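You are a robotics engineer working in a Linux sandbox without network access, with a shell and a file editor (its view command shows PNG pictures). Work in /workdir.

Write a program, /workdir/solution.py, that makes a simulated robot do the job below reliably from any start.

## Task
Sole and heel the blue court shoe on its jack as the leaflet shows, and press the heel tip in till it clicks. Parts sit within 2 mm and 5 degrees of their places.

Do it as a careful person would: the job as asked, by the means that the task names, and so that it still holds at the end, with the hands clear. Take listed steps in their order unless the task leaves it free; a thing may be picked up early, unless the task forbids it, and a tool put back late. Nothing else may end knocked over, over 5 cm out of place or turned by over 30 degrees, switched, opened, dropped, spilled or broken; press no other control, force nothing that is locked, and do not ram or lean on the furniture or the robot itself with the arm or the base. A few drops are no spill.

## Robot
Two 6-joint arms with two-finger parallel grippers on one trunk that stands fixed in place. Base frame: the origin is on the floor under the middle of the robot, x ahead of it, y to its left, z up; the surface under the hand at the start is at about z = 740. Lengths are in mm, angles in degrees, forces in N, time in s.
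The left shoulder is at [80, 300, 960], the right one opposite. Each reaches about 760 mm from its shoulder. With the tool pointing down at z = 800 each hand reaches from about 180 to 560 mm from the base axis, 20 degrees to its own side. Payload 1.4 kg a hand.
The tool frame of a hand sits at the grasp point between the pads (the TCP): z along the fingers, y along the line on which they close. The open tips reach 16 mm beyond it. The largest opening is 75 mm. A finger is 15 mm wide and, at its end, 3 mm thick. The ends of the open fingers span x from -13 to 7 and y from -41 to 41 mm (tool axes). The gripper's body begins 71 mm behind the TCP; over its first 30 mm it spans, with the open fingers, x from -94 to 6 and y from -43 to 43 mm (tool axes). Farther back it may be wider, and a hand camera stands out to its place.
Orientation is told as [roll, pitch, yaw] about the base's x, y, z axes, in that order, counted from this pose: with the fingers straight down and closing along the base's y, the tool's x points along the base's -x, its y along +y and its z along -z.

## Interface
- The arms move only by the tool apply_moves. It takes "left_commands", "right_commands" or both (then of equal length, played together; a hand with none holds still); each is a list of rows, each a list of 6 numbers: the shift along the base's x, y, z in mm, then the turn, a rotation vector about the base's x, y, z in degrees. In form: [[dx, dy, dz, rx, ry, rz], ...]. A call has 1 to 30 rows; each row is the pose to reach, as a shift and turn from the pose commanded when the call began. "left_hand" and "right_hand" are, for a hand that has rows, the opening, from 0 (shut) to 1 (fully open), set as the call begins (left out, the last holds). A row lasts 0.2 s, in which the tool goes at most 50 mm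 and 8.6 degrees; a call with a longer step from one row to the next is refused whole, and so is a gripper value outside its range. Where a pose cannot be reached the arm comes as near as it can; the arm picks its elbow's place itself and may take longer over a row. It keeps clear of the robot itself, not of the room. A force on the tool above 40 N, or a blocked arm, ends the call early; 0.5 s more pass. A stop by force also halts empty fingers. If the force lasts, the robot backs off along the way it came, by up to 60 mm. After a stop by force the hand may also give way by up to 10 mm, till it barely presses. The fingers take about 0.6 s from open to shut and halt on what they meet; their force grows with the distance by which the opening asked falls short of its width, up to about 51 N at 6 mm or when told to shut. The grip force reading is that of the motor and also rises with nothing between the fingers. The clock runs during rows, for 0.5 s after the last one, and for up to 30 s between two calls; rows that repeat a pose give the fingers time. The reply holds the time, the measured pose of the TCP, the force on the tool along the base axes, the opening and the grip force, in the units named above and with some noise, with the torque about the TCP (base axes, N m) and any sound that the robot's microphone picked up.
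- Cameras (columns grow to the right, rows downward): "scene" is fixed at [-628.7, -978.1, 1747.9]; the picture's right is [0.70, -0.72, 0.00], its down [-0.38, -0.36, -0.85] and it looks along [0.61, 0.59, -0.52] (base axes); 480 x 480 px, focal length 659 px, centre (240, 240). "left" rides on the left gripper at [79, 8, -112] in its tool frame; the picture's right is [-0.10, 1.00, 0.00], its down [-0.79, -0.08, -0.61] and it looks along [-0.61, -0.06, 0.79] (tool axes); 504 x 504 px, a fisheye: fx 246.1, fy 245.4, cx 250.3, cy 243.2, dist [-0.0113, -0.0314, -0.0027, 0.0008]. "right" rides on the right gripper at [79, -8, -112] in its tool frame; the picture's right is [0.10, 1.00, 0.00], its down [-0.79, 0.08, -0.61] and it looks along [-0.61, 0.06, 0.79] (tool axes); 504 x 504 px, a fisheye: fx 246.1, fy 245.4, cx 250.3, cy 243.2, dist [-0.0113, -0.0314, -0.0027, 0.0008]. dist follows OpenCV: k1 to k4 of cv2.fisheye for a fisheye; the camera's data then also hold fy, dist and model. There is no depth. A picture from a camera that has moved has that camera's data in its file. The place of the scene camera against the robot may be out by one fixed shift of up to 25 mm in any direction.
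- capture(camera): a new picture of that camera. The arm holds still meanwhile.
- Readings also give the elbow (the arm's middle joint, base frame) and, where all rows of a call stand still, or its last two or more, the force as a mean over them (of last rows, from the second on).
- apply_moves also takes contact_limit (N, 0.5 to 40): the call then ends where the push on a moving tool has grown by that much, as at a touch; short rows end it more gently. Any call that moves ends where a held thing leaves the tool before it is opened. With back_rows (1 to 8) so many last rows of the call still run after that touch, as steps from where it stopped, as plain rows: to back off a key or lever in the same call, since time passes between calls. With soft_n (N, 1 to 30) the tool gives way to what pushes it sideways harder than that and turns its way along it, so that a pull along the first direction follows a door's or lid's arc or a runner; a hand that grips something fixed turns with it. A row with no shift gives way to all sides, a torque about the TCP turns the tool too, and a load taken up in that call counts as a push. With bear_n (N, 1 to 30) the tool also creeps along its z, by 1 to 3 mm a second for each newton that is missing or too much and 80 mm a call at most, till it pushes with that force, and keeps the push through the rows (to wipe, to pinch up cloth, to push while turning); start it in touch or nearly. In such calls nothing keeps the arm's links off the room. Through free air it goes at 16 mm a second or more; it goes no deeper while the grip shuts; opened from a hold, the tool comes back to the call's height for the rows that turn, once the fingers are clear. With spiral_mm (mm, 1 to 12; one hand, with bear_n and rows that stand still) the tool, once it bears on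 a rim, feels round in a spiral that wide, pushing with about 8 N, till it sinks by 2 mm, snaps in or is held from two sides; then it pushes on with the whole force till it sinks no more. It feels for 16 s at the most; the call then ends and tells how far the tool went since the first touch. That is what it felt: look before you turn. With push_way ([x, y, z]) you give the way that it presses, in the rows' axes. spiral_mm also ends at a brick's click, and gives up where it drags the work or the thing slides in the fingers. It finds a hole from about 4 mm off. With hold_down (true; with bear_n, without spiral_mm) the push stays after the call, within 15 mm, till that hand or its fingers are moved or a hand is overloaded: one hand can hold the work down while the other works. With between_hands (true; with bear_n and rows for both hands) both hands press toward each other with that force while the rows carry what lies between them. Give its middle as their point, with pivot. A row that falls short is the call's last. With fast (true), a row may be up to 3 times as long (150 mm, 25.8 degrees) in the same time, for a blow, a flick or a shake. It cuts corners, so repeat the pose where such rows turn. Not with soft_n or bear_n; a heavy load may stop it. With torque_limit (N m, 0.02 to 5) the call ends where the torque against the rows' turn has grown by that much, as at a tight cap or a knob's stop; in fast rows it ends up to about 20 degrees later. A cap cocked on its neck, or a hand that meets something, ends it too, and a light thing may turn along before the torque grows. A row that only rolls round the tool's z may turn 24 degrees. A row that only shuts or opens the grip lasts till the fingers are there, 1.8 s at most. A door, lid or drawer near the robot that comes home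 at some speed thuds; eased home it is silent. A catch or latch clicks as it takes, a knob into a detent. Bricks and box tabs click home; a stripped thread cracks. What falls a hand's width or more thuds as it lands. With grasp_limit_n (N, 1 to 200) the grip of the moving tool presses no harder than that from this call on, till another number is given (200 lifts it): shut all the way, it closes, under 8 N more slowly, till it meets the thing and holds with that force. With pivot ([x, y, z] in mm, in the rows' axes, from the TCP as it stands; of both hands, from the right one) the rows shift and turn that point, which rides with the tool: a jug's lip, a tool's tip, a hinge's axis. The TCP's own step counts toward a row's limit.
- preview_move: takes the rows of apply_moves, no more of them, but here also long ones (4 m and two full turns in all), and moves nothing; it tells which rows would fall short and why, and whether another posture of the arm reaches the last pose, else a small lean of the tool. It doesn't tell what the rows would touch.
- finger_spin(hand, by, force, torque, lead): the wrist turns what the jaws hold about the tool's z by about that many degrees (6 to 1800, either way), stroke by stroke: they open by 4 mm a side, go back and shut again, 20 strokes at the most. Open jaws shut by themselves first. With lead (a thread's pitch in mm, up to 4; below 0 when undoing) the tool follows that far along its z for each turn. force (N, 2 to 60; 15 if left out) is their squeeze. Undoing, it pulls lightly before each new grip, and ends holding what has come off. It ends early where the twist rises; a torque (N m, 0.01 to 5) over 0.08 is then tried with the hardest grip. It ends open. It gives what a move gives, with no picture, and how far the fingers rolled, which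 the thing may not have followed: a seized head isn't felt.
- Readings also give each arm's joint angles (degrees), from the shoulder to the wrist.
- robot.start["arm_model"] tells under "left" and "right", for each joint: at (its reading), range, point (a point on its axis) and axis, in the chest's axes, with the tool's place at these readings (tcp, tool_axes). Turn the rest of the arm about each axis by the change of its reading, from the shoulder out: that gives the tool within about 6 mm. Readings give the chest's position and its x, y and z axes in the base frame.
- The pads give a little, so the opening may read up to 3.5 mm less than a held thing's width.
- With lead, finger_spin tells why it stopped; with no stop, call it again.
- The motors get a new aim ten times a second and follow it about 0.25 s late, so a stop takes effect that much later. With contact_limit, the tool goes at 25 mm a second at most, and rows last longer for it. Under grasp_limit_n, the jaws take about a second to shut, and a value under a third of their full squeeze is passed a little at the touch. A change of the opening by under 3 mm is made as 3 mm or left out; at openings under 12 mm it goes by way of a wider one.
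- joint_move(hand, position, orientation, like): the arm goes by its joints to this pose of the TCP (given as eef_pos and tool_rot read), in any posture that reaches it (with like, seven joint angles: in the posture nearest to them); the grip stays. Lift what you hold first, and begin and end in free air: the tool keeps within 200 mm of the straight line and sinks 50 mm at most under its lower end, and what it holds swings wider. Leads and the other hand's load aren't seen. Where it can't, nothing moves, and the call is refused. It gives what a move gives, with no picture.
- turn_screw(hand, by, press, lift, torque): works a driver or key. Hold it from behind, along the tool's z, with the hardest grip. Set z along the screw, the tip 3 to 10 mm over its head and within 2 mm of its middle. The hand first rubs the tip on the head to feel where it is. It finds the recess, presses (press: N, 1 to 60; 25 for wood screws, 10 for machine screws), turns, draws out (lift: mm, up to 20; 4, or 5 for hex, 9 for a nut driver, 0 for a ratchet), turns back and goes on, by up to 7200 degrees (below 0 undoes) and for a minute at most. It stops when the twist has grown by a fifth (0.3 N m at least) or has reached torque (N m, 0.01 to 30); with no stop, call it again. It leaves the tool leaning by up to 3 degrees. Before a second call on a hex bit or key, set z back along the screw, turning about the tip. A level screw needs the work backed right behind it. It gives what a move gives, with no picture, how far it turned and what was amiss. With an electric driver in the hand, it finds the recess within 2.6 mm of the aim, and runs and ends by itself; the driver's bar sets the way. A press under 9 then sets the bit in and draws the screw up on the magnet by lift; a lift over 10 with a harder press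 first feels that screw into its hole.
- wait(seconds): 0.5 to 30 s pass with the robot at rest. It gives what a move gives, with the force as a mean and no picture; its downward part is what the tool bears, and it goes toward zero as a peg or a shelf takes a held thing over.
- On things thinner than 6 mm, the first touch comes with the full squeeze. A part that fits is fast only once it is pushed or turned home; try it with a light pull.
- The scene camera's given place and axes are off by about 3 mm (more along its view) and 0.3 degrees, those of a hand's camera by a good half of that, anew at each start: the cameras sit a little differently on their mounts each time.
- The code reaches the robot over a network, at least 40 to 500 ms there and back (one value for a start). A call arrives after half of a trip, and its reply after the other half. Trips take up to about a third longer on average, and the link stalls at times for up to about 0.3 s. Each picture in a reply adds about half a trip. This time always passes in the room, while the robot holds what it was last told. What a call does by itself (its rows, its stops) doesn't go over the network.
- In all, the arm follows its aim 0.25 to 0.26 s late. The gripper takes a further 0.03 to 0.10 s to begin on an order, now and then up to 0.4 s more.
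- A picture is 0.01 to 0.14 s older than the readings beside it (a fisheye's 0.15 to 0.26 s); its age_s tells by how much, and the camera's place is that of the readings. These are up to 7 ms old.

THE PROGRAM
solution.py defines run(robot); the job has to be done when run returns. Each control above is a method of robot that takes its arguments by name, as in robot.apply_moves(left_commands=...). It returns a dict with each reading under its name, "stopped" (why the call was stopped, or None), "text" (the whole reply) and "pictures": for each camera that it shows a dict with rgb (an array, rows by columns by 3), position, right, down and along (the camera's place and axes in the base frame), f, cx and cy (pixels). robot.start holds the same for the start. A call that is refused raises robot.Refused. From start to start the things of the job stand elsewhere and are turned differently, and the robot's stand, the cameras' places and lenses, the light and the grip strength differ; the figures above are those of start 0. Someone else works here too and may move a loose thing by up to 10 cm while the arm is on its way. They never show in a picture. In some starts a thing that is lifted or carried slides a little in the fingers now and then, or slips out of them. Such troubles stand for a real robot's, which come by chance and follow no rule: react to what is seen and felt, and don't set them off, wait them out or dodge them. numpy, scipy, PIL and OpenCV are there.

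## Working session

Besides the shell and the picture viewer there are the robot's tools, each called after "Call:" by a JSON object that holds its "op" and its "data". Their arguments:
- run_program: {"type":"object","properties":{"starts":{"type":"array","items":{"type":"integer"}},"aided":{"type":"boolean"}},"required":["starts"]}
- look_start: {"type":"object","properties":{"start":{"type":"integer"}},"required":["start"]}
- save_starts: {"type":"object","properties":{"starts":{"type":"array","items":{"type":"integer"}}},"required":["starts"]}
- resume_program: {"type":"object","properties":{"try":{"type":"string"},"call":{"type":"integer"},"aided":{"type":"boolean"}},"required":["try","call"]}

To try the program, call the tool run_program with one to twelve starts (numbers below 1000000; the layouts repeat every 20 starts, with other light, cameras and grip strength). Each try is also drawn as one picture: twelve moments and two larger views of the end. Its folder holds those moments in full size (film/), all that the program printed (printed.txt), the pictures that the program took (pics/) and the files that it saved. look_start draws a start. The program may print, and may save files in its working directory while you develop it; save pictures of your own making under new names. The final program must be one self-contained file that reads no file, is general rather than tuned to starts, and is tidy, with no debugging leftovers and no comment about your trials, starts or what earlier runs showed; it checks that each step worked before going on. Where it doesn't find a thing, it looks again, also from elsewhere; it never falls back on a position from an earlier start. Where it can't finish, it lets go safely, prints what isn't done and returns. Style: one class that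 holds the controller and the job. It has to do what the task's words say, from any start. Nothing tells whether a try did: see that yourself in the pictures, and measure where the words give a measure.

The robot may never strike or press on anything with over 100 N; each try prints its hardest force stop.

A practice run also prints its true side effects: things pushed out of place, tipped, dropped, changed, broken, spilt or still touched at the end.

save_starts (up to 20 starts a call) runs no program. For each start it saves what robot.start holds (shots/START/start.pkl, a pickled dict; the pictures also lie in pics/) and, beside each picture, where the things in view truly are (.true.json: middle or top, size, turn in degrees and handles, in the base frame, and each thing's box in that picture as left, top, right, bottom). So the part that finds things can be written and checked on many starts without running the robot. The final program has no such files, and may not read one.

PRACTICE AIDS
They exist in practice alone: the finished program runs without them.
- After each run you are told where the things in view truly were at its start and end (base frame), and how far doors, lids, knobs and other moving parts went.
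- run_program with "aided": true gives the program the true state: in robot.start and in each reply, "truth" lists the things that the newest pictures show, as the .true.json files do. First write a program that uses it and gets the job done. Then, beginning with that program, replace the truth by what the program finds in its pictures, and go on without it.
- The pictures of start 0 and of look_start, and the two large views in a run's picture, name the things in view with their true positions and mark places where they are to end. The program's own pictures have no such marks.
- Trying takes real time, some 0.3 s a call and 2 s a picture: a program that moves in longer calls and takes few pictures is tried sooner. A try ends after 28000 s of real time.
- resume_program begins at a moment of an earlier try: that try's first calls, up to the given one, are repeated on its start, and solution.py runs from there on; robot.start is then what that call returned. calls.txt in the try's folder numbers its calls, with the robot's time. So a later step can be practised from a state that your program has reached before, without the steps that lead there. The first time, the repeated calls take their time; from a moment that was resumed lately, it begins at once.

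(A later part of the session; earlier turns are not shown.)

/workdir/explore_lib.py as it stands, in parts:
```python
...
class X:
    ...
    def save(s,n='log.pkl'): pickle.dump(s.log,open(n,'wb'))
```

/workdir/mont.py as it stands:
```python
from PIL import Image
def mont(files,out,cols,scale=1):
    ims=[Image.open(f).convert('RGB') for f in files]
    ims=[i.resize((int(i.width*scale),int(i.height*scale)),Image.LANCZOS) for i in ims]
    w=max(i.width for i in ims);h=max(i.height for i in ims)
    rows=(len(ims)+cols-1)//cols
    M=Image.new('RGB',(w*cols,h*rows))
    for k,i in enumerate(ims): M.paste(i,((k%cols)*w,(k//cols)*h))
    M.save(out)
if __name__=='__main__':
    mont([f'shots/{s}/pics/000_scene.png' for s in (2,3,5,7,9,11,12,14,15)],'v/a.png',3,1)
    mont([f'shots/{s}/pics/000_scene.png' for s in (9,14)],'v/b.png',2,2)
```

```bash
cd /workdir; ls -R runs/003_start3; cat runs/003_start3/calls.txt | cut -c1-250; head -c 600 runs/003_start3/printed.txt; python3 -c "
from mont import mont
import glob
f=sorted(glob.glob('runs/003_start3/pics/*.png')); print(f)
mont([x for x in f if '000' not in x.split('/')[-1]],'v/a.png',3)"
```

```text
runs/003_start3:
calls.txt
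film
film.png
log.pkl
pics
printed.txt
solution.py

runs/003_start3/film:
00_0s.png
01_0s.png
02_6s.png
03_6s.png
04_13s.png
05_13s.png
06_20s.png
07_20s.png
08_20s.png
09_20s.png
10_21s.png
11_21s.png

runs/003_start3/pics:
000_left.json
000_left.png
000_right.json
000_right.png
000_scene.json
000_scene.png
003_right.json
003_right.png
006_right.json
006_right.png
008_right.json
008_right.png
010_right.json
010_right.png
013_right.json
013_right.png
015_right.json
015_right.png
019_left.json
019_left.png
020_scene.json
020_scene.png
1 1.7 s apply_moves
2 3.9 s apply_moves
3 4.1 s capture
4 6.2 s apply_moves
5 6.6 s capture
6 8.3 s apply_moves
7 8.6 s capture
8 10.9 s apply_moves
9 11.1 s capture
10 13.0 s apply_moves
11 13.3 s capture
12 15.8 s apply_moves
13 16.0 s capture
14 17.8 s apply_moves
15 19.7 s apply_moves
16 20.0 s capture
17 20.4 s capture
/workdir/runs/003_start3 ['.link', 'solution.py', 'printed.txt', 'pics'] True ['Refused', '__class__', '__delattr__', '__dict__', '__dir__', '__doc__', '__eq__', '__firstlineno__', '__format__', '__ge__', '__getattr__', '__getattribute__', '__getstate__', '__gt__', '__hash__', '__init__', '__init_subclass__', '__le__', '__lt__', '__module__', '__ne__', '__new__', '__reduce__', '__reduce_ex__', '__repr__', '__setattr__', '__sizeof__', '__static_attributes__', '__str__', '__subclasshook__', '__weakref__', '_answer', '_n', 'start']
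go right [ 380 -300  980] [0, 0, 0] -> [379.0, -301.4, 973.8] [-0['runs/003_start3/pics/000_left.png', 'runs/003_start3/pics/000_right.png', 'runs/003_start3/pics/000_scene.png', 'runs/003_start3/pics/003_right.png', 'runs/003_start3/pics/006_right.png', 'runs/003_start3/pics/008_right.png', 'runs/003_start3/pics/010_right.png', 'runs/003_start3/pics/013_right.png', 'runs/003_start3/pics/015_right.png', 'runs/003_start3/pics/019_left.png', 'runs/003_start3/pics/020_scene.png']
```

View /workdir/v/a.png

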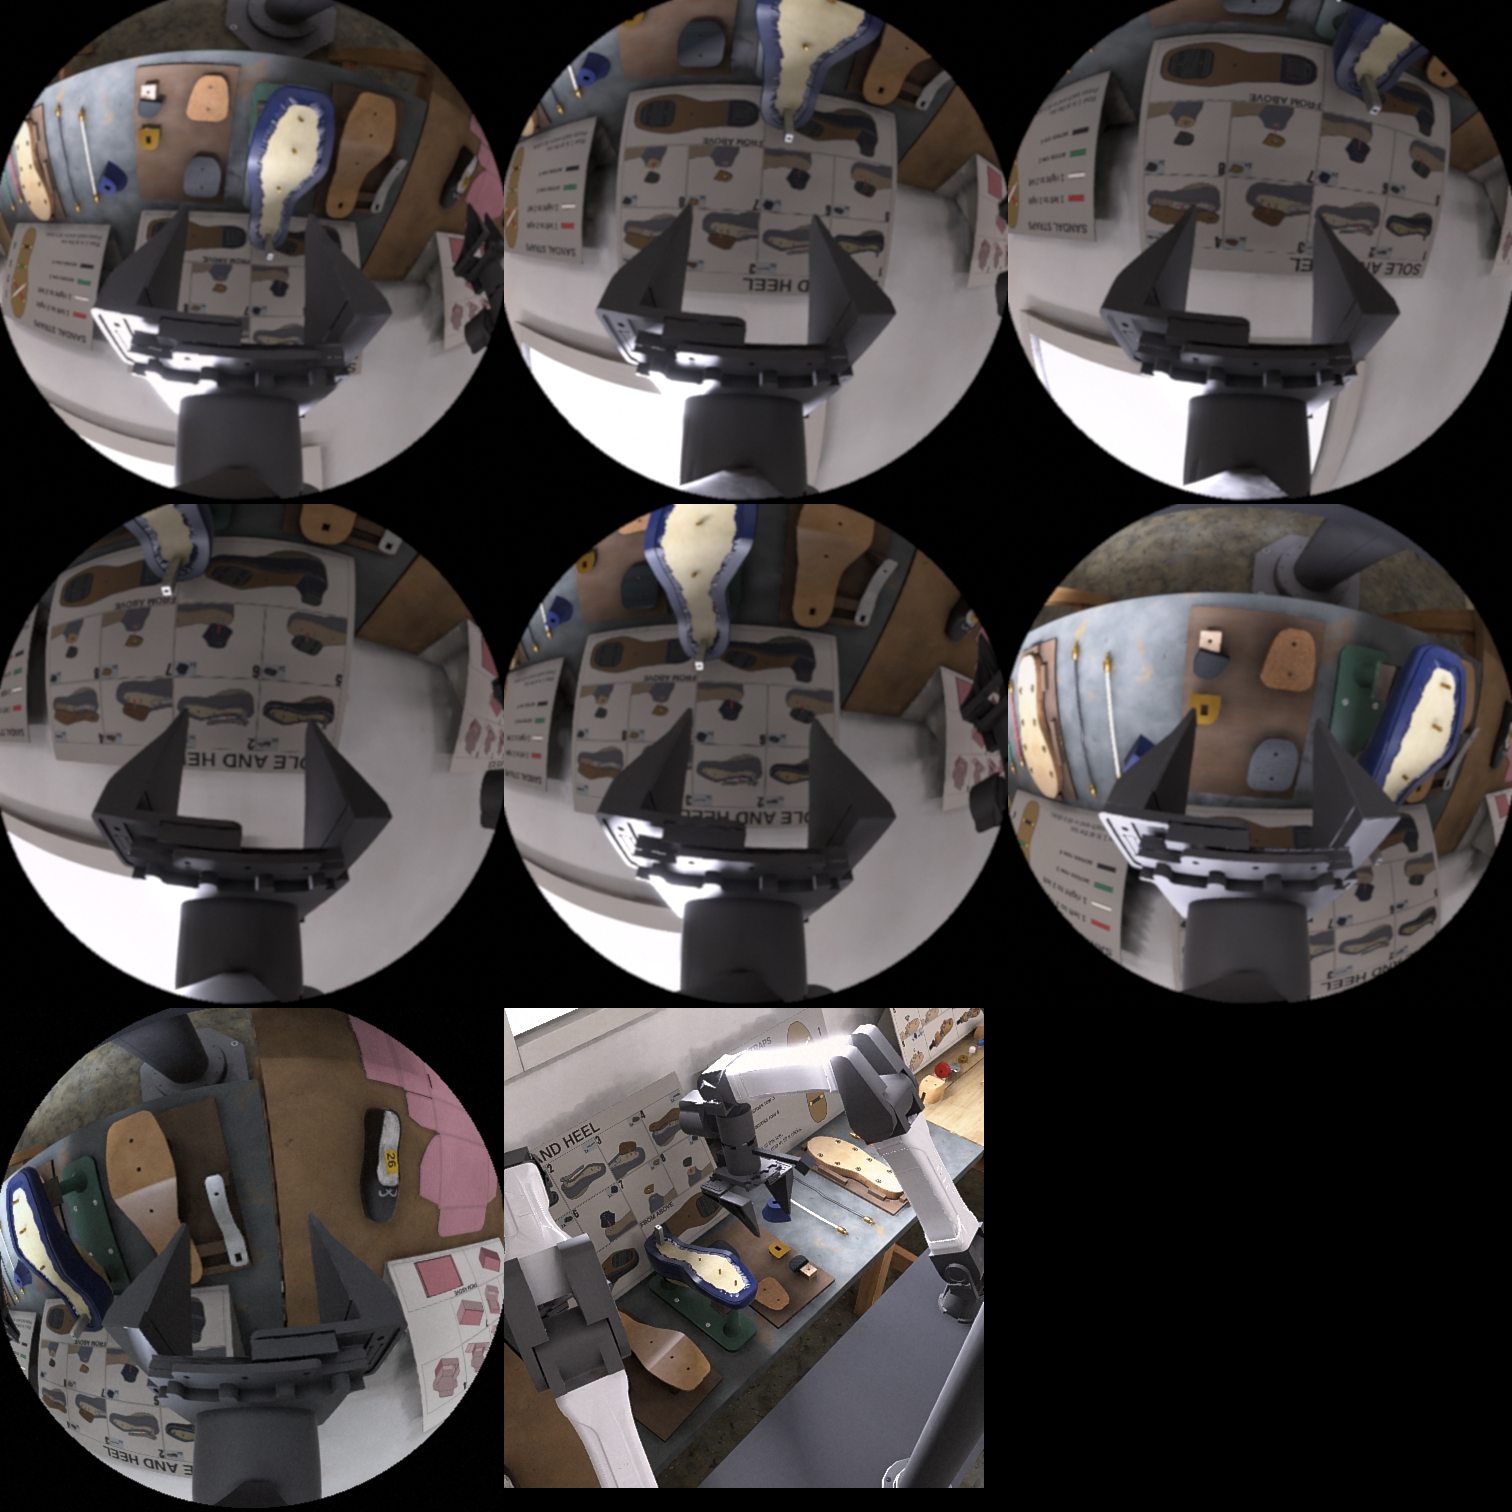

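View /workdir/runs/003_start3/film.png

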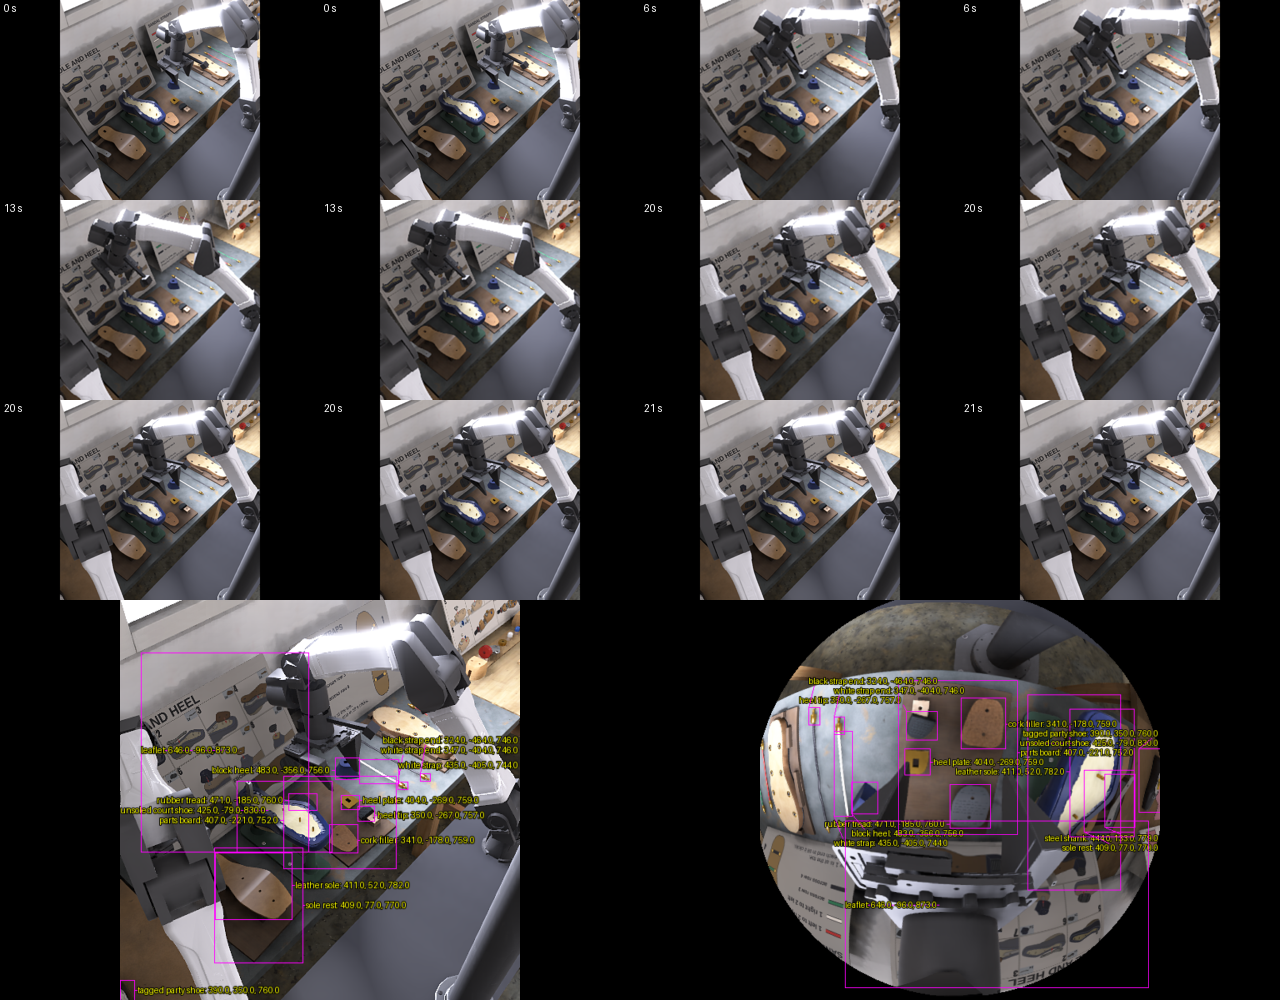

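```bash
cd /workdir; python3 - <<'E'
import pickle
L=pickle.load(open('runs/003_start3/log.pkl','rb'))
for i in (10,15):
    print(L[i][0],L[i][2]['text'],'\n')
for t in L[5][2]['truth']: 
    if 'strap' not in t['name']: print(t)
from PIL import Image
a=Image.open('shots/5/pics/000_scene.png').rotate(-22,Image.BICUBIC,center=(150,130),translate=(40,0)).crop((20,0,380,270)).resize((1440,1080),Image.LANCZOS); a.save('v/a.png')
E
```

```text
apply_moves clock: 13.0
left_eef_pos: [398.7, 299.4, 884.5]
left_tool_rot: [0.6, -0.4, -0.6]
left_wrist_force: [0.3, -0.3, 0.1]
left_ft_torque: [0.03, 0.01, -0.01]
left_opening: 75.0
left_finger_force: 0.0
left_joint angles: [0.4, 26.7, 0.0, 93.3, 59.5, 90.6, -0.2]
left_elbow: [199.0, 299.1, 1196.0]
right_eef_pos: [463.8, -46.1, 976.7]
right_tool_rot: [-0.9, -14.7, 0.6]
right_wrist_force: [-0.3, 1.2, 0.5]
right_ft_torque: [-0.03, 0.05, 0.04]
right_opening: 75.0
right_finger_force: 0.1
right_joint angles: [32.4, 54.7, 0.0, 23.6, 89.6, 98.5, 31.0]
right_elbow: [259.2, -174.0, 1112.9]
right hand out of reach, approached as far as the arm can: row 5 (row 5: joint 4 at its end (1 is at the shoulder); short by 6.0 mm and 3.0 degrees)
right joints allow a turn about the tool's z of: [80.0, 0.0]
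chest position: [-0.2, -0.1, 960.0]
chest axes: [[1.0, 0.0, 0.0], [0.0, 1.0, 0.0], [0.0, 0.0, 1.0]] 

apply_moves clock: 19.7
left_eef_pos: [395.8, 152.6, 930.0]
left_tool_rot: [-2.0, 8.6, -0.4]
left_wrist_force: [-4.8, 1.9, -1.6]
left_ft_torque: [-0.07, -0.27, 0.01]
left_opening: 75.0
left_finger_force: 0.0
left_joint angles: [19.4, 39.0, 0.0, 65.8, 82.8, 85.3, 18.8]
left_elbow: [236.1, 237.9, 1165.0]
left hand out of reach, approached as far as the arm can: row 6 (row 6: joint 4 at its end (1 is at the shoulder); short by 29.0 mm and 3.0 degrees)
right_eef_pos: [382.6, -219.2, 903.4]
right_tool_rot: [0.4, 18.8, -0.7]
right_wrist_force: [-3.0, -0.8, -1.4]
right_ft_torque: [-0.04, -0.03, 0.03]
right_opening: 75.0
right_finger_force: 0.0
right_joint angles: [10.6, 42.7, 0.0, 69.5, 86.1, 86.0, 10.7]
right_elbow: [256.0, -262.9, 1153.9]
left joints allow a turn about the tool's z of: [140.0, -100.0]
chest position: [-0.2, -0.1, 960.0]
chest axes: [[1.0, 0.0, 0.0], [0.0, 1.0, 0.0], [0.0, 0.0, 1.0]] 

{'name': 'steel shank', 'centre': [444.0, 133.0, 779.0], 'size': [131.0, 25.0, 39.0], 'yaw': -176.0, 'tilt': 0, 'foot_top_z': [760.0, 799.0]}
{'name': 'leather sole', 'centre': [411.0, 52.0, 782.0], 'size': [237.0, 84.0, 44.0], 'yaw': -176.0, 'tilt': 0, 'foot_top_z': [760.0, 804.0]}
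{'name': 'cork filler', 'centre': [341.0, -178.0, 759.0], 'size': [69.0, 58.0, 2.0], 'yaw': 177.0, 'tilt': 0, 'foot_top_z': [758.0, 760.0]}
{'name': 'rubber tread', 'centre': [471.0, -185.0, 760.0], 'size': [73.0, 59.0, 4.0], 'yaw': 177.0, 'tilt': 0, 'foot_top_z': [758.0, 761.0]}
{'name': 'block heel', 'centre': [483.0, -356.0, 756.0], 'size': [56.0, 56.0, 32.0], 'yaw': -128.0, 'tilt': 0, 'foot_top_z': [740.0, 772.0]}
{'name': 'heel plate', 'centre': [404.0, -269.0, 759.0], 'size': [35.0, 36.0, 3.0], 'yaw': 177.0, 'tilt': 0, 'foot_top_z': [758.0, 761.0]}
{'name': 'heel tip', 'centre': [350.0, -267.0, 757.0], 'size': [35.0, 35.0, 20.0], 'yaw': 152.0, 'tilt': 35, 'foot_top_z': [734.0, 780.0]}
{'name': 'tagged party shoe', 'centre': [390.0, 350.0, 760.0], 'size': [167.0, 60.0, 40.0], 'yaw': -2.0, 'tilt': 0, 'foot_top_z': [740.0, 780.0]}
{'name': 'unsoled court shoe', 'centre': [425.0, -79.0, 830.0], 'size': [237.0, 83.0, 132.0], 'yaw': -180.0, 'tilt': 0, 'foot_top_z': [764.0, 896.0]}
{'name': 'pink shoe box right lid wing', 'centre': [399.0, 464.0, 741.0], 'handles': [[414.0, 442.0, 741.0]], 'moves': 'turns', 'axis': [-1.0, 0.0, 0.0], 'pivot': [395.0, 488.0, 741.0], 'now': 0.0, 'shut_open': [90.0, 0.0]}
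{'name': 'pink shoe box right back ear', 'centre': [297.0, 449.0, 741.0], 'handles': [[293.0, 423.0, 741.0]], 'moves': 'turns', 'axis': [-1.0, 0.0, 0.0], 'pivot': [299.0, 480.0, 741.0], 'now': 0.0, 'shut_open': [90.0, 0.0]}
{'name': 'leaflet', 'centre': [646.0, -96.0, 873.0], 'size': [420.0, 193.0, 265.0], 'yaw': -90.0, 'tilt': 0, 'foot_top_z': [740.0, 1005.0]}
{'name': 'pink shoe box right inner wall', 'centre': [198.0, 376.0, 741.0], 'handles': [[198.0, 353.0, 741.0]], 'moves': 'turns', 'axis': [-1.0, 0.0, 0.0], 'pivot': [198.0, 407.0, 741.0], 'now': 0.0, 'shut_open': [90.0, 0.0]}
{'name': 'sole rest', 'centre': [409.0, 77.0, 770.0], 'size': [240.0, 140.0, 60.0], 'yaw': -176.0, 'tilt': 0, 'foot_top_z': [740.0, 800.0]}
{'name': 'pink shoe box right wall top', 'centre': [198.0, 410.0, 741.0], 'moves': 'turns', 'axis': [-1.0, 0.0, 0.0], 'pivot': [198.0, 414.0, 741.0], 'now': 0.0, 'shut_open': [90.0, 0.0]}
{'name': 'parts board', 'centre': [407.0, -221.0, 752.0], 'size': [156.0, 240.0, 24.0], 'yaw': -93.0, 'tilt': 0, 'foot_top_z': [740.0, 764.0]}
```

View /workdir/v/a.png

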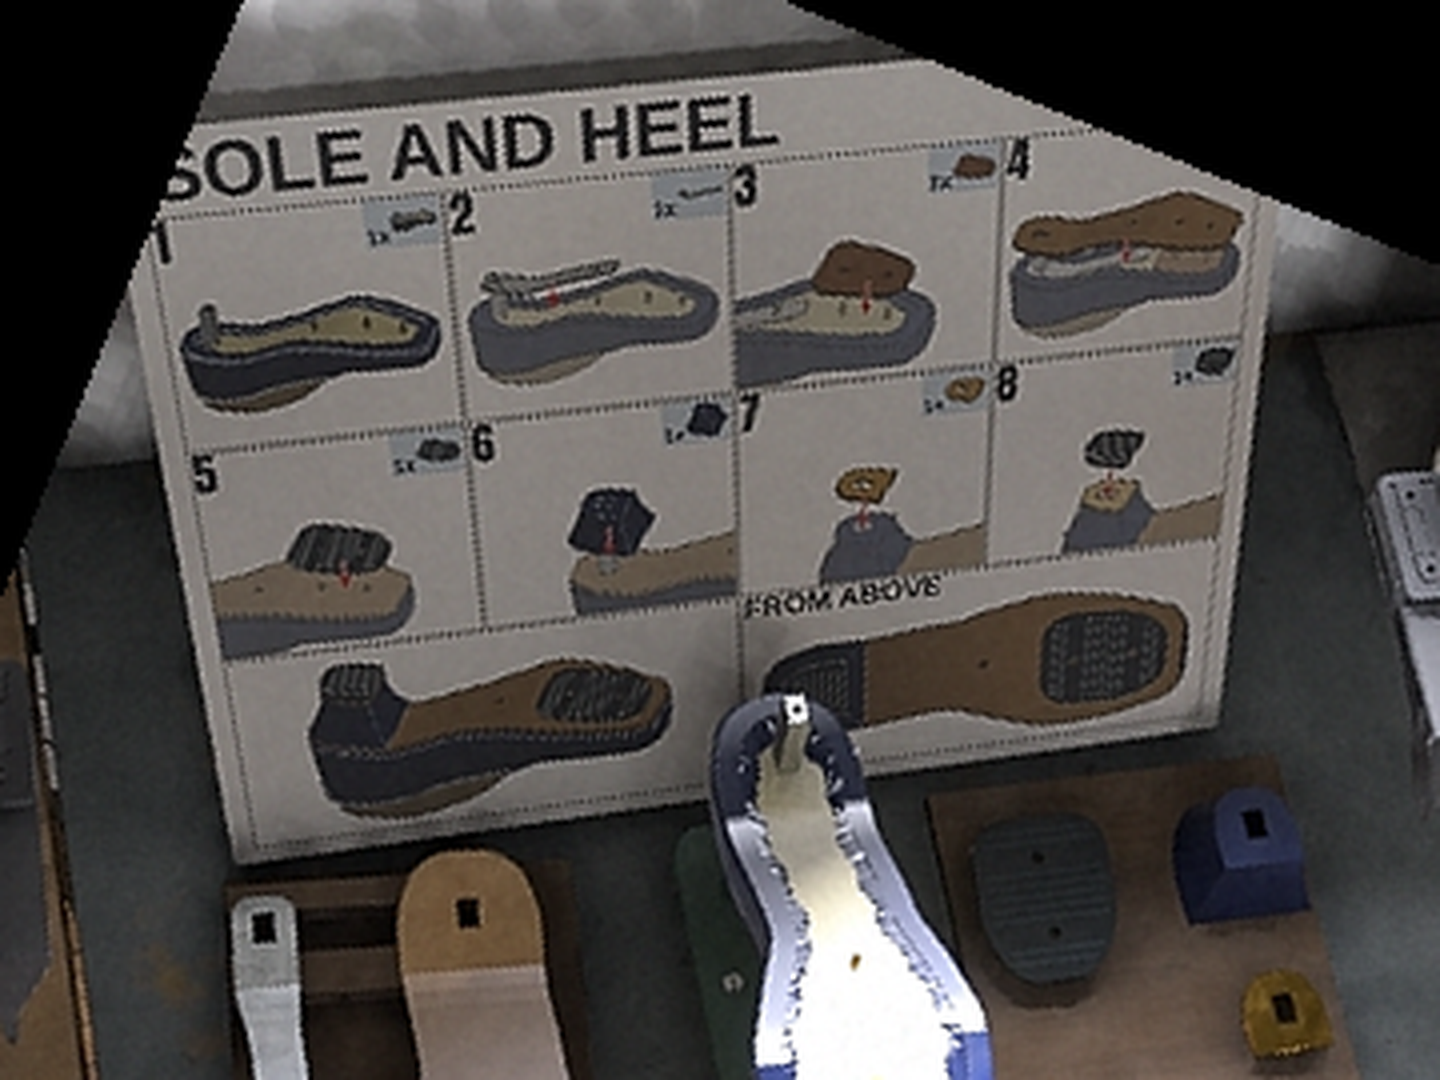

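```bash
cd /workdir; cat > kin.py <<'E'
import numpy as np
from scipy.spatial.transform import Rotation as Rot
R0=np.diag([-1.,1,-1])
def rpy(r): return Rot.from_euler('xyz',r,degrees=True).as_matrix()@R0
def torpy(R): return Rot.from_matrix(R@R0).as_euler('xyz',degrees=True)
def rod(w):
    t=np.sqrt(w@w)
    K=np.array([[0,-w[2],w[1]],[w[2],0,-w[0]],[-w[1],w[0],0]])
    if t<1e-9: return np.eye(3)+K
    return np.eye(3)+np.sin(t)/t*K+(1-np.cos(t))/t**2*K@K
def logR(R): return Rot.from_matrix(R).as_rotvec()
IDX=[0,1,3,4,5,6]
class Arm:
    def __init__(s,m):
        s.at=np.radians(np.array(m['at'])[IDX]); s.rng=np.radians(np.array(m['range'])[IDX])
        s.pt=np.array(m['point'])[IDX]+[0,0,960]; s.ax=np.array(m['axis'])[IDX]; s.ax/=np.linalg.norm(s.ax,axis=1)[:,None]
        s.p=np.array(m['tcp'])+[0,0,960]; U,_,V=np.linalg.svd(np.array(m['tool_axes']).T); s.R=U@V
    def fk(s,q,full=False):
        R=np.eye(3);t=np.zeros(3);P=[];A=[]
        for i in range(6):
            P.append(R@s.pt[i]+t);A.append(R@s.ax[i])
            Ri=rod(s.ax[i]*(q[i]-s.at[i])); t=t+R@(s.pt[i]-Ri@s.pt[i]); R=R@Ri
        if full: return R@s.p+t,R@s.R,np.array(P),np.array(A)
        return R@s.p+t,R@s.R
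    def ik(s,p,R,q=None):
        q=s.at.copy() if q is None else q.copy()
        for it in range(60):
            pp,RR,P,A=s.fk(q,True)
            e=np.r_[p-pp,200*logR(R@RR.T)]
            if np.abs(e).max()<.02: break
            J=np.c_[np.cross(A,pp-P),200*A].T
            dq=np.linalg.solve(J.T@J+np.eye(6)*20,J.T@e)
            q=np.clip(q+dq*min(1,.4/np.abs(dq).max()),s.rng[:,0],s.rng[:,1])
        return q,np.abs(e).max()
E
cat > /tmp/r.py <<'E'
import sys; sys.path.insert(0,'/workdir')
from kin import *
import pickle,cv2
d=pickle.load(open('shots/0/start.pkl','rb'))
for h in ('left','right'):
    a=Arm(d['arm_model'][h])
    print(h)
    for y in (-79,21,71,121):
      for x in (300,375,425,475,525,575,625):
        s=''
        for z in (870,930):
            ok=[p for p in range(0,75,5) if a.ik(np.array([x,y,z]),rpy([0,-p,0]))[1]<.1]
            s+=f' z{z}: {ok[0] if ok else None}-{ok[-1] if ok else None}'
        print(x,y,s)
for s in range(20):
    r=[]
    for c in ('left','right','scene'):
        g=cv2.imread(f'shots/{s}/pics/000_{c}.png',0).astype(float)[100:400,100:400]
        gx=np.abs(np.diff(g,axis=1)); g2=np.abs(g[:,4:]-g[:,:-4])
        r.append('%.2f %3d'%(np.percentile(gx,99.5)/np.percentile(g2,99.5),g.mean()))
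    print(s,r)
E
python3 /tmp/r.py
```

```text
left
300 -79  z870: 0-70 z930: 0-70
375 -79  z870: 5-70 z930: 15-70
425 -79  z870: 15-70 z930: 25-70
475 -79  z870: 30-70 z930: 35-70
525 -79  z870: 40-70 z930: 45-70
575 -79  z870: 50-70 z930: 55-70
625 -79  z870: 60-70 z930: 65-70
300 21  z870: 0-70 z930: 0-70
375 21  z870: 0-70 z930: 0-70
425 21  z870: 0-70 z930: 5-70
475 21  z870: 10-70 z930: 15-70
525 21  z870: 20-70 z930: 25-70
575 21  z870: 30-70 z930: 35-70
625 21  z870: 45-70 z930: 45-70
300 71  z870: 0-70 z930: 0-70
375 71  z870: 0-70 z930: 0-70
425 71  z870: 0-70 z930: 0-70
475 71  z870: 5-70 z930: 10-70
525 71  z870: 15-70 z930: 20-70
575 71  z870: 25-70 z930: 30-70
625 71  z870: 35-70 z930: 40-70
300 121  z870: 0-70 z930: 0-70
375 121  z870: 0-70 z930: 0-70
425 121  z870: 0-70 z930: 0-70
475 121  z870: 0-70 z930: 5-70
525 121  z870: 10-70 z930: 15-70
575 121  z870: 20-70 z930: 25-70
625 121  z870: 30-70 z930: 35-70
right
300 -79  z870: 0-70 z930: 0-70
375 -79  z870: 0-70 z930: 0-70
425 -79  z870: 0-70 z930: 0-70
475 -79  z870: 0-70 z930: 10-70
525 -79  z870: 15-70 z930: 20-70
575 -79  z870: 25-70 z930: 30-70
625 -79  z870: 35-70 z930: 40-70
300 21  z870: 0-70 z930: 0-70
375 21  z870: 0-70 z930: 5-70
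425 21  z870: 5-70 z930: 10-70
475 21  z870: 15-70 z930: 25-70
525 21  z870: 25-70 z930: 35-70
575 21  z870: 40-70 z930: 45-70
625 21  z870: 50-70 z930: 55-70
300 71  z870: 0-70 z930: 0-70
375 71  z870: 5-70 z930: 15-70
425 71  z870: 15-70 z930: 25-70
475 71  z870: 25-70 z930: 35-70
525 71  z870: 35-70 z930: 45-70
575 71  z870: 45-70 z930: 50-70
625 71  z870: 60-70 z930: 65-70
300 121  z870: 0-70 z930: 15-70
375 121  z870: 20-70 z930: 25-70
425 121  z870: 30-70 z930: 35-70
475 121  z870: 40-70 z930: 45-70
525 121  z870: 50-70 z930: 55-70
575 121  z870: 60-70 z930: 65-70
625 121  z870: 70-70 z930: None-None
0 ['0.47  80', '0.51 103', '0.48  87']
1 ['0.45  76', '0.39  70', '0.69  83']
2 ['0.45  85', '0.41 112', '0.52 112']
3 ['0.42  62', '0.34 104', '0.54  90']
4 ['0.38  82', '0.37 133', '0.76  89']
5 ['0.36  64', '0.45  53', '0.73  93']
6 ['0.46 104', '0.37 129', '0.66  76']
7 ['0.37  95', '0.48 108', '0.72 106']
8 ['0.36  92', '0.56 122', '0.58 106']
9 ['0.40  74', '0.34 104', '0.64  74']
10 ['0.43  63', '0.35  70', '0.59  73']
11 ['0.39  75', '0.42 118', '0.71  80']
12 ['0.44  60', '0.48 109', '0.77 106']
13 ['0.43  64', '0.36  67', '0.71  71']
14 ['0.35  78', '0.44 106', '0.43  78']
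15 ['0.49  99', '0.35 117', '0.84 107']
16 ['0.35  56', '0.38  95', '0.78  98']
17 ['0.52  70', '0.52 112', '0.73  98']
18 ['0.32  88', '0.46 114', '0.74  97']
19 ['0.39  70', '0.42  89', '0.55  96']
```

```bash
cd /workdir
cat > dev.py <<'E'
import numpy as np, pickle, sys
from kin import *
CAM={'left':np.array([79.,8,-112]),'right':np.array([79.,-8,-112])}
def body_pts(h):
    P=[]
    for y in (-41,41):
        for t in np.linspace(0,1,6):
            for x0,x1 in ((7,6),(-13,-94)):
                P.append([x0+(x1-x0)*t,y*(1+.7*t),16-87*t,4])
    for x in (-94,-44,6):
        for y in (-70,0,70):
            for z in (-71,-101): P.append([x,y,z,4])
    P.append([*(CAM[h]+[6,0,-6]),28]); P.append([40,0,-135,20])
    P.append([-44,0,-140,45]);P.append([-44,0,-200,50])
    return np.array(P,float)
class D:
    def __init__(s,robot):
        s.r=robot; s.last=robot.start; s.log=[('start',None,robot.start)]
        s.arm={h:Arm(robot.start['arm_model'][h]) for h in CAM}
        s.cmd={h:(np.array([400.,300 if h=='left' else -300,890]),R0.copy()) for h in CAM}
        s.q={h:s.arm[h].ik(*s.cmd[h])[0] for h in CAM}
        s.shoe=None
    def call(s,name,**k):
        o=getattr(s.r,name)(**k); s.log.append((name,k,o,dict(s.cmd)))
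        if 'left_eef_pos' in o: s.last=o
        return o
    def pose(s,h): return np.array(s.last[h+'_eef_pos']),rpy(s.last[h+'_tool_rot'])
    def clear(s,h,p,R):
        B=body_pts(h); W=B[:,:3]@R.T+p; r=B[:,3]
        x,y=s.shoe
        def box(c,hs):
            d=np.abs(W-c)-hs
            return np.linalg.norm(np.maximum(d,0),axis=1)+np.minimum(d.max(1),0)
        d=np.minimum(box([x,y,800],[120,45,98]),box([x,y+150,770],[150,110,36]))
        d=np.minimum(d,box([x,y-300,740],[170,300,42]))
        n=np.array([-np.cos(.35),0,np.sin(.35)])
        d=np.minimum(d,(W-[x+125,0,740])@n)
        return (d-r).min()
    def rows(s,h,poses,**k):
        for i in range(0,len(poses),30):
            p0,Ra=s.cmd[h]
            rows=[[float(v) for v in np.r_[p-p0,np.degrees(logR(R@Ra.T))]] for p,R in poses[i:i+30]]
            s.cmd[h]=poses[i:i+30][-1]
            o=s.call('apply_moves',**{h+'_commands':rows},**k)
            if o['stopped'] or 'out of reach' in o['text']: print('!!',o['stopped'],[l for l in o['text'].split('\n') if 'reach' in l])
        s.q[h]=s.arm[h].ik(*s.cmd[h],s.q[h])[0]
        return o
    def jpath(s,h,q0,q1):
        a=s.arm[h]; pa,Ra=a.fk(q0); pb,Rb=a.fk(q1)
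        n=int(max(2,np.linalg.norm(pa-pb)/28,np.abs(q1-q0).sum()/.13))+1
        return [a.fk(q0+(q1-q0)*t) for t in np.linspace(0,1,n+1)[1:]]
    def plan(s,h,q1,margin=12):
        q0=s.q[h]; rng=np.random.default_rng(0); a=s.arm[h]
        P=s.jpath(h,q0,q1)
        if min(s.clear(h,*x) for x in P)>margin: return P
        for k in range(200):
            qm=np.clip((q0+q1)/2+rng.normal(size=6)*(.1+k*.002),a.rng[:,0]+.05,a.rng[:,1]-.05)
            if s.clear(h,*a.fk(qm))<margin: continue
            P=s.jpath(h,q0,qm)+s.jpath(h,qm,q1)
            if min(s.clear(h,*x) for x in P)>margin: return P
    def goq(s,h,q,**k):
        P=s.plan(h,q)
        if P is None: print('no path'); return None
        return s.rows(h,P+[P[-1]]*2,**k)
    def go(s,h,p,r,**k):
        q,e=s.arm[h].ik(np.array(p,float),rpy(r) if np.ndim(r)==1 else r)
        assert e<.1,(p,r,e)
        return s.goq(h,q,**k)
    def cap(s,c): return s.call('capture',camera=c)
    def save(s,n='log.pkl'): pickle.dump(s.log,open(n,'wb'))
    def views(s,h,T,n,dist,rng,margin=18):
        out=[];a=s.arm[h]
        for k in range(3000):
            R=rod(np.array([0,0,1.])*rng.uniform(-2,2))@rpy([rng.uniform(-25,25),rng.uniform(-45,30),0])
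            ang=rng.uniform(-.25,.35); lat=rng.uniform(-.35,.35)
            v=R@np.array([-np.sin(ang)*np.cos(lat),np.sin(lat),np.cos(ang)*np.cos(lat)])
            if v[2]>-.25: continue
            p=np.array(T)-v*rng.uniform(*dist)-R@CAM[h]
            if s.clear(h,p,R)<margin: continue
            q,e=a.ik(p,R)
            if e>.1 or min((q-a.rng[:,0]).min(),(a.rng[:,1]-q).min())<.06 or q[2]<.25: continue
            if any(np.degrees(np.arccos(min(1,v@w)))<14 for _,w in out): continue
            out.append((q,v))
            if len(out)==n: break
        return [q for q,_ in sorted(out,key=lambda o:o[0][5])]
E
cat > solution.py <<'E'
import sys; sys.path.insert(0,'/workdir')
from dev import *
def run(robot):
    d=D(robot); d.shoe=(425,21); rng=np.random.default_rng(1)
    T={'right':[([520,21,875],7,(80,170)),([425,21,880],5,(100,220)),([355,21,890],7,(80,170)),([357,-98,760],4,(130,190)),([487,-98,760],4,(130,190)),([499,-186,770],6,(120,180)),([424,-186,760],4,(120,170)),([532,-268,748],6,(120,190))],
       'left':[([520,21,875],6,(80,170)),([425,21,880],5,(100,220)),([355,21,890],6,(80,170)),([409,157,790],7,(130,230)),([458,230,780],7,(110,190))]}
    for h in T:
        q0=d.q[h].copy()
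        for t,n,dist in T[h]:
            V=d.views(h,t,n,dist,rng); print(h,t,len(V))
            for q in V:
                if d.goq(h,q): d.cap(h)
        d.goq(h,q0)
    d.save()
E
```

```text
(no output)
```

Call:
{"op": "run_program", "data": {"starts": [17], "aided": true}}

```text
start 17: the program ran to its end; ended at 424 s after 166 calls; force stops 0; side effects: none; picture: runs/004_start17/film.png
truly, at the start (base frame, mm): steel shank middle [458.0, 230.0, 779.0], turned 173.0 degrees; leather sole middle [409.0, 157.0, 782.0], turned 173.0 degrees; cork filler middle [357.0, -98.0, 759.0], turned -180.0 degrees; rubber tread middle [487.0, -98.0, 760.0], turned -180.0 degrees; block heel middle [499.0, -186.0, 764.0], turned 180.0 degrees; heel plate middle [424.0, -186.0, 759.0], turned 180.0 degrees; heel tip middle [532.0, -268.0, 748.0], turned -42.0 degrees; white strap middle [435.0, -305.0, 744.0]; white strap end middle [347.0, -304.0, 746.0], turned -90.0 degrees; black strap middle [435.0, -364.0, 743.0]; black strap end middle [324.0, -364.0, 746.0], turned -90.0 degrees; sole rest middle [412.0, 182.0, 770.0], turned 173.0 degrees; white strap end middle [523.0, -304.0, 746.0], turned -90.0 degrees; tagged party shoe middle [390.0, 450.0, 760.0], turned -2.0 degrees; black strap end middle [546.0, -364.0, 746.0], turned -90.0 degrees; cork sandal sole middle [435.0, -469.0, 760.0], turned 0.0 degrees
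truly, at the end (base frame, mm): steel shank middle [458.0, 230.0, 779.0], turned 173.0 degrees; leather sole middle [409.0, 157.0, 782.0], turned 173.0 degrees; cork filler middle [357.0, -98.0, 759.0], turned -180.0 degrees; rubber tread middle [487.0, -98.0, 760.0], turned -180.0 degrees; block heel middle [499.0, -186.0, 764.0], turned 180.0 degrees; heel plate middle [424.0, -186.0, 759.0], turned 180.0 degrees; heel tip middle [532.0, -268.0, 748.0], turned -42.0 degrees; white strap middle [435.0, -305.0, 744.0]; white strap end middle [347.0, -304.0, 746.0], turned -90.0 degrees; black strap middle [435.0, -364.0, 743.0]; black strap end middle [324.0, -364.0, 746.0], turned -90.0 degrees; sole rest middle [412.0, 182.0, 770.0], turned 173.0 degrees; white strap end middle [523.0, -304.0, 746.0], turned -90.0 degrees; tagged party shoe middle [390.0, 450.0, 760.0], turned -2.0 degrees; black strap end middle [546.0, -364.0, 746.0], turned -90.0 degrees; cork sandal sole middle [435.0, -469.0, 760.0], turned 0.0 degrees
truly, parts that move: pink shoe box right lid wing turns from 90 (shut) to 0 (open) degrees: 0 at the start, 0 to 0 on the way, 0 at the end; pink shoe box right inner wall turns from 90 (shut) to 0 (open) degrees: 0 at the start, 0 to 0 on the way, 0 at the end; pink shoe box right back ear turns from 90 (shut) to 0 (open) degrees: 0 at the start, 0 to 0 on the way, 0 at the end; pink shoe box right wall top turns from 90 (shut) to 0 (open) degrees: 0 at the start, 0 to 0 on the way, 0 at the end
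right [520, 21, 875] 7
right [425, 21, 880] 5
right [355, 21, 890] 7
right [357, -98, 760] 4
right [487, -98, 760] 4
right [499, -186, 770] 6
right [424, -186, 760] 4
right [532, -268, 748] 6
left [520, 21, 875] 6
left [425, 21, 880] 5
left [355, 21, 890] 6
left [409, 157, 790] 7
left [458, 230, 780] 7
```

```bash
cd /workdir; cat > mont.py <<'E'
import cv2,numpy as np
def mont(ims,out,cols,scale=1,labels=None):
    ims=[cv2.imread(f) if isinstance(f,str) else np.ascontiguousarray(f[...,::-1]) for f in ims]
    ims=[cv2.resize(i,None,fx=scale,fy=scale,interpolation=cv2.INTER_CUBIC if scale>1 else cv2.INTER_AREA) for i in ims]
    w=max(i.shape[1] for i in ims);h=max(i.shape[0] for i in ims)
    rows=(len(ims)+cols-1)//cols
    M=np.zeros((h*rows,w*cols,3),np.uint8)
    for k,i in enumerate(ims):
        if labels is not None: cv2.putText(i,str(labels[k]),(3,16),0,.55,(0,255,255),2)
        M[(k//cols)*h:(k//cols)*h+i.shape[0],(k%cols)*w:(k%cols)*w+i.shape[1]]=i
    cv2.imwrite(out,M)
E
python3 - <<'E'
import pickle
from mont import mont
L=pickle.load(open('runs/004_start17/log.pkl','rb'))
P=[list(l[2]['pictures'].values())[0] for l in L if l[0]=='capture']
print(len(P))
mont([p['rgb'][:336] for p in P[:12]],'v/a.png',3,1,range(12))
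E
```

```text
74
```

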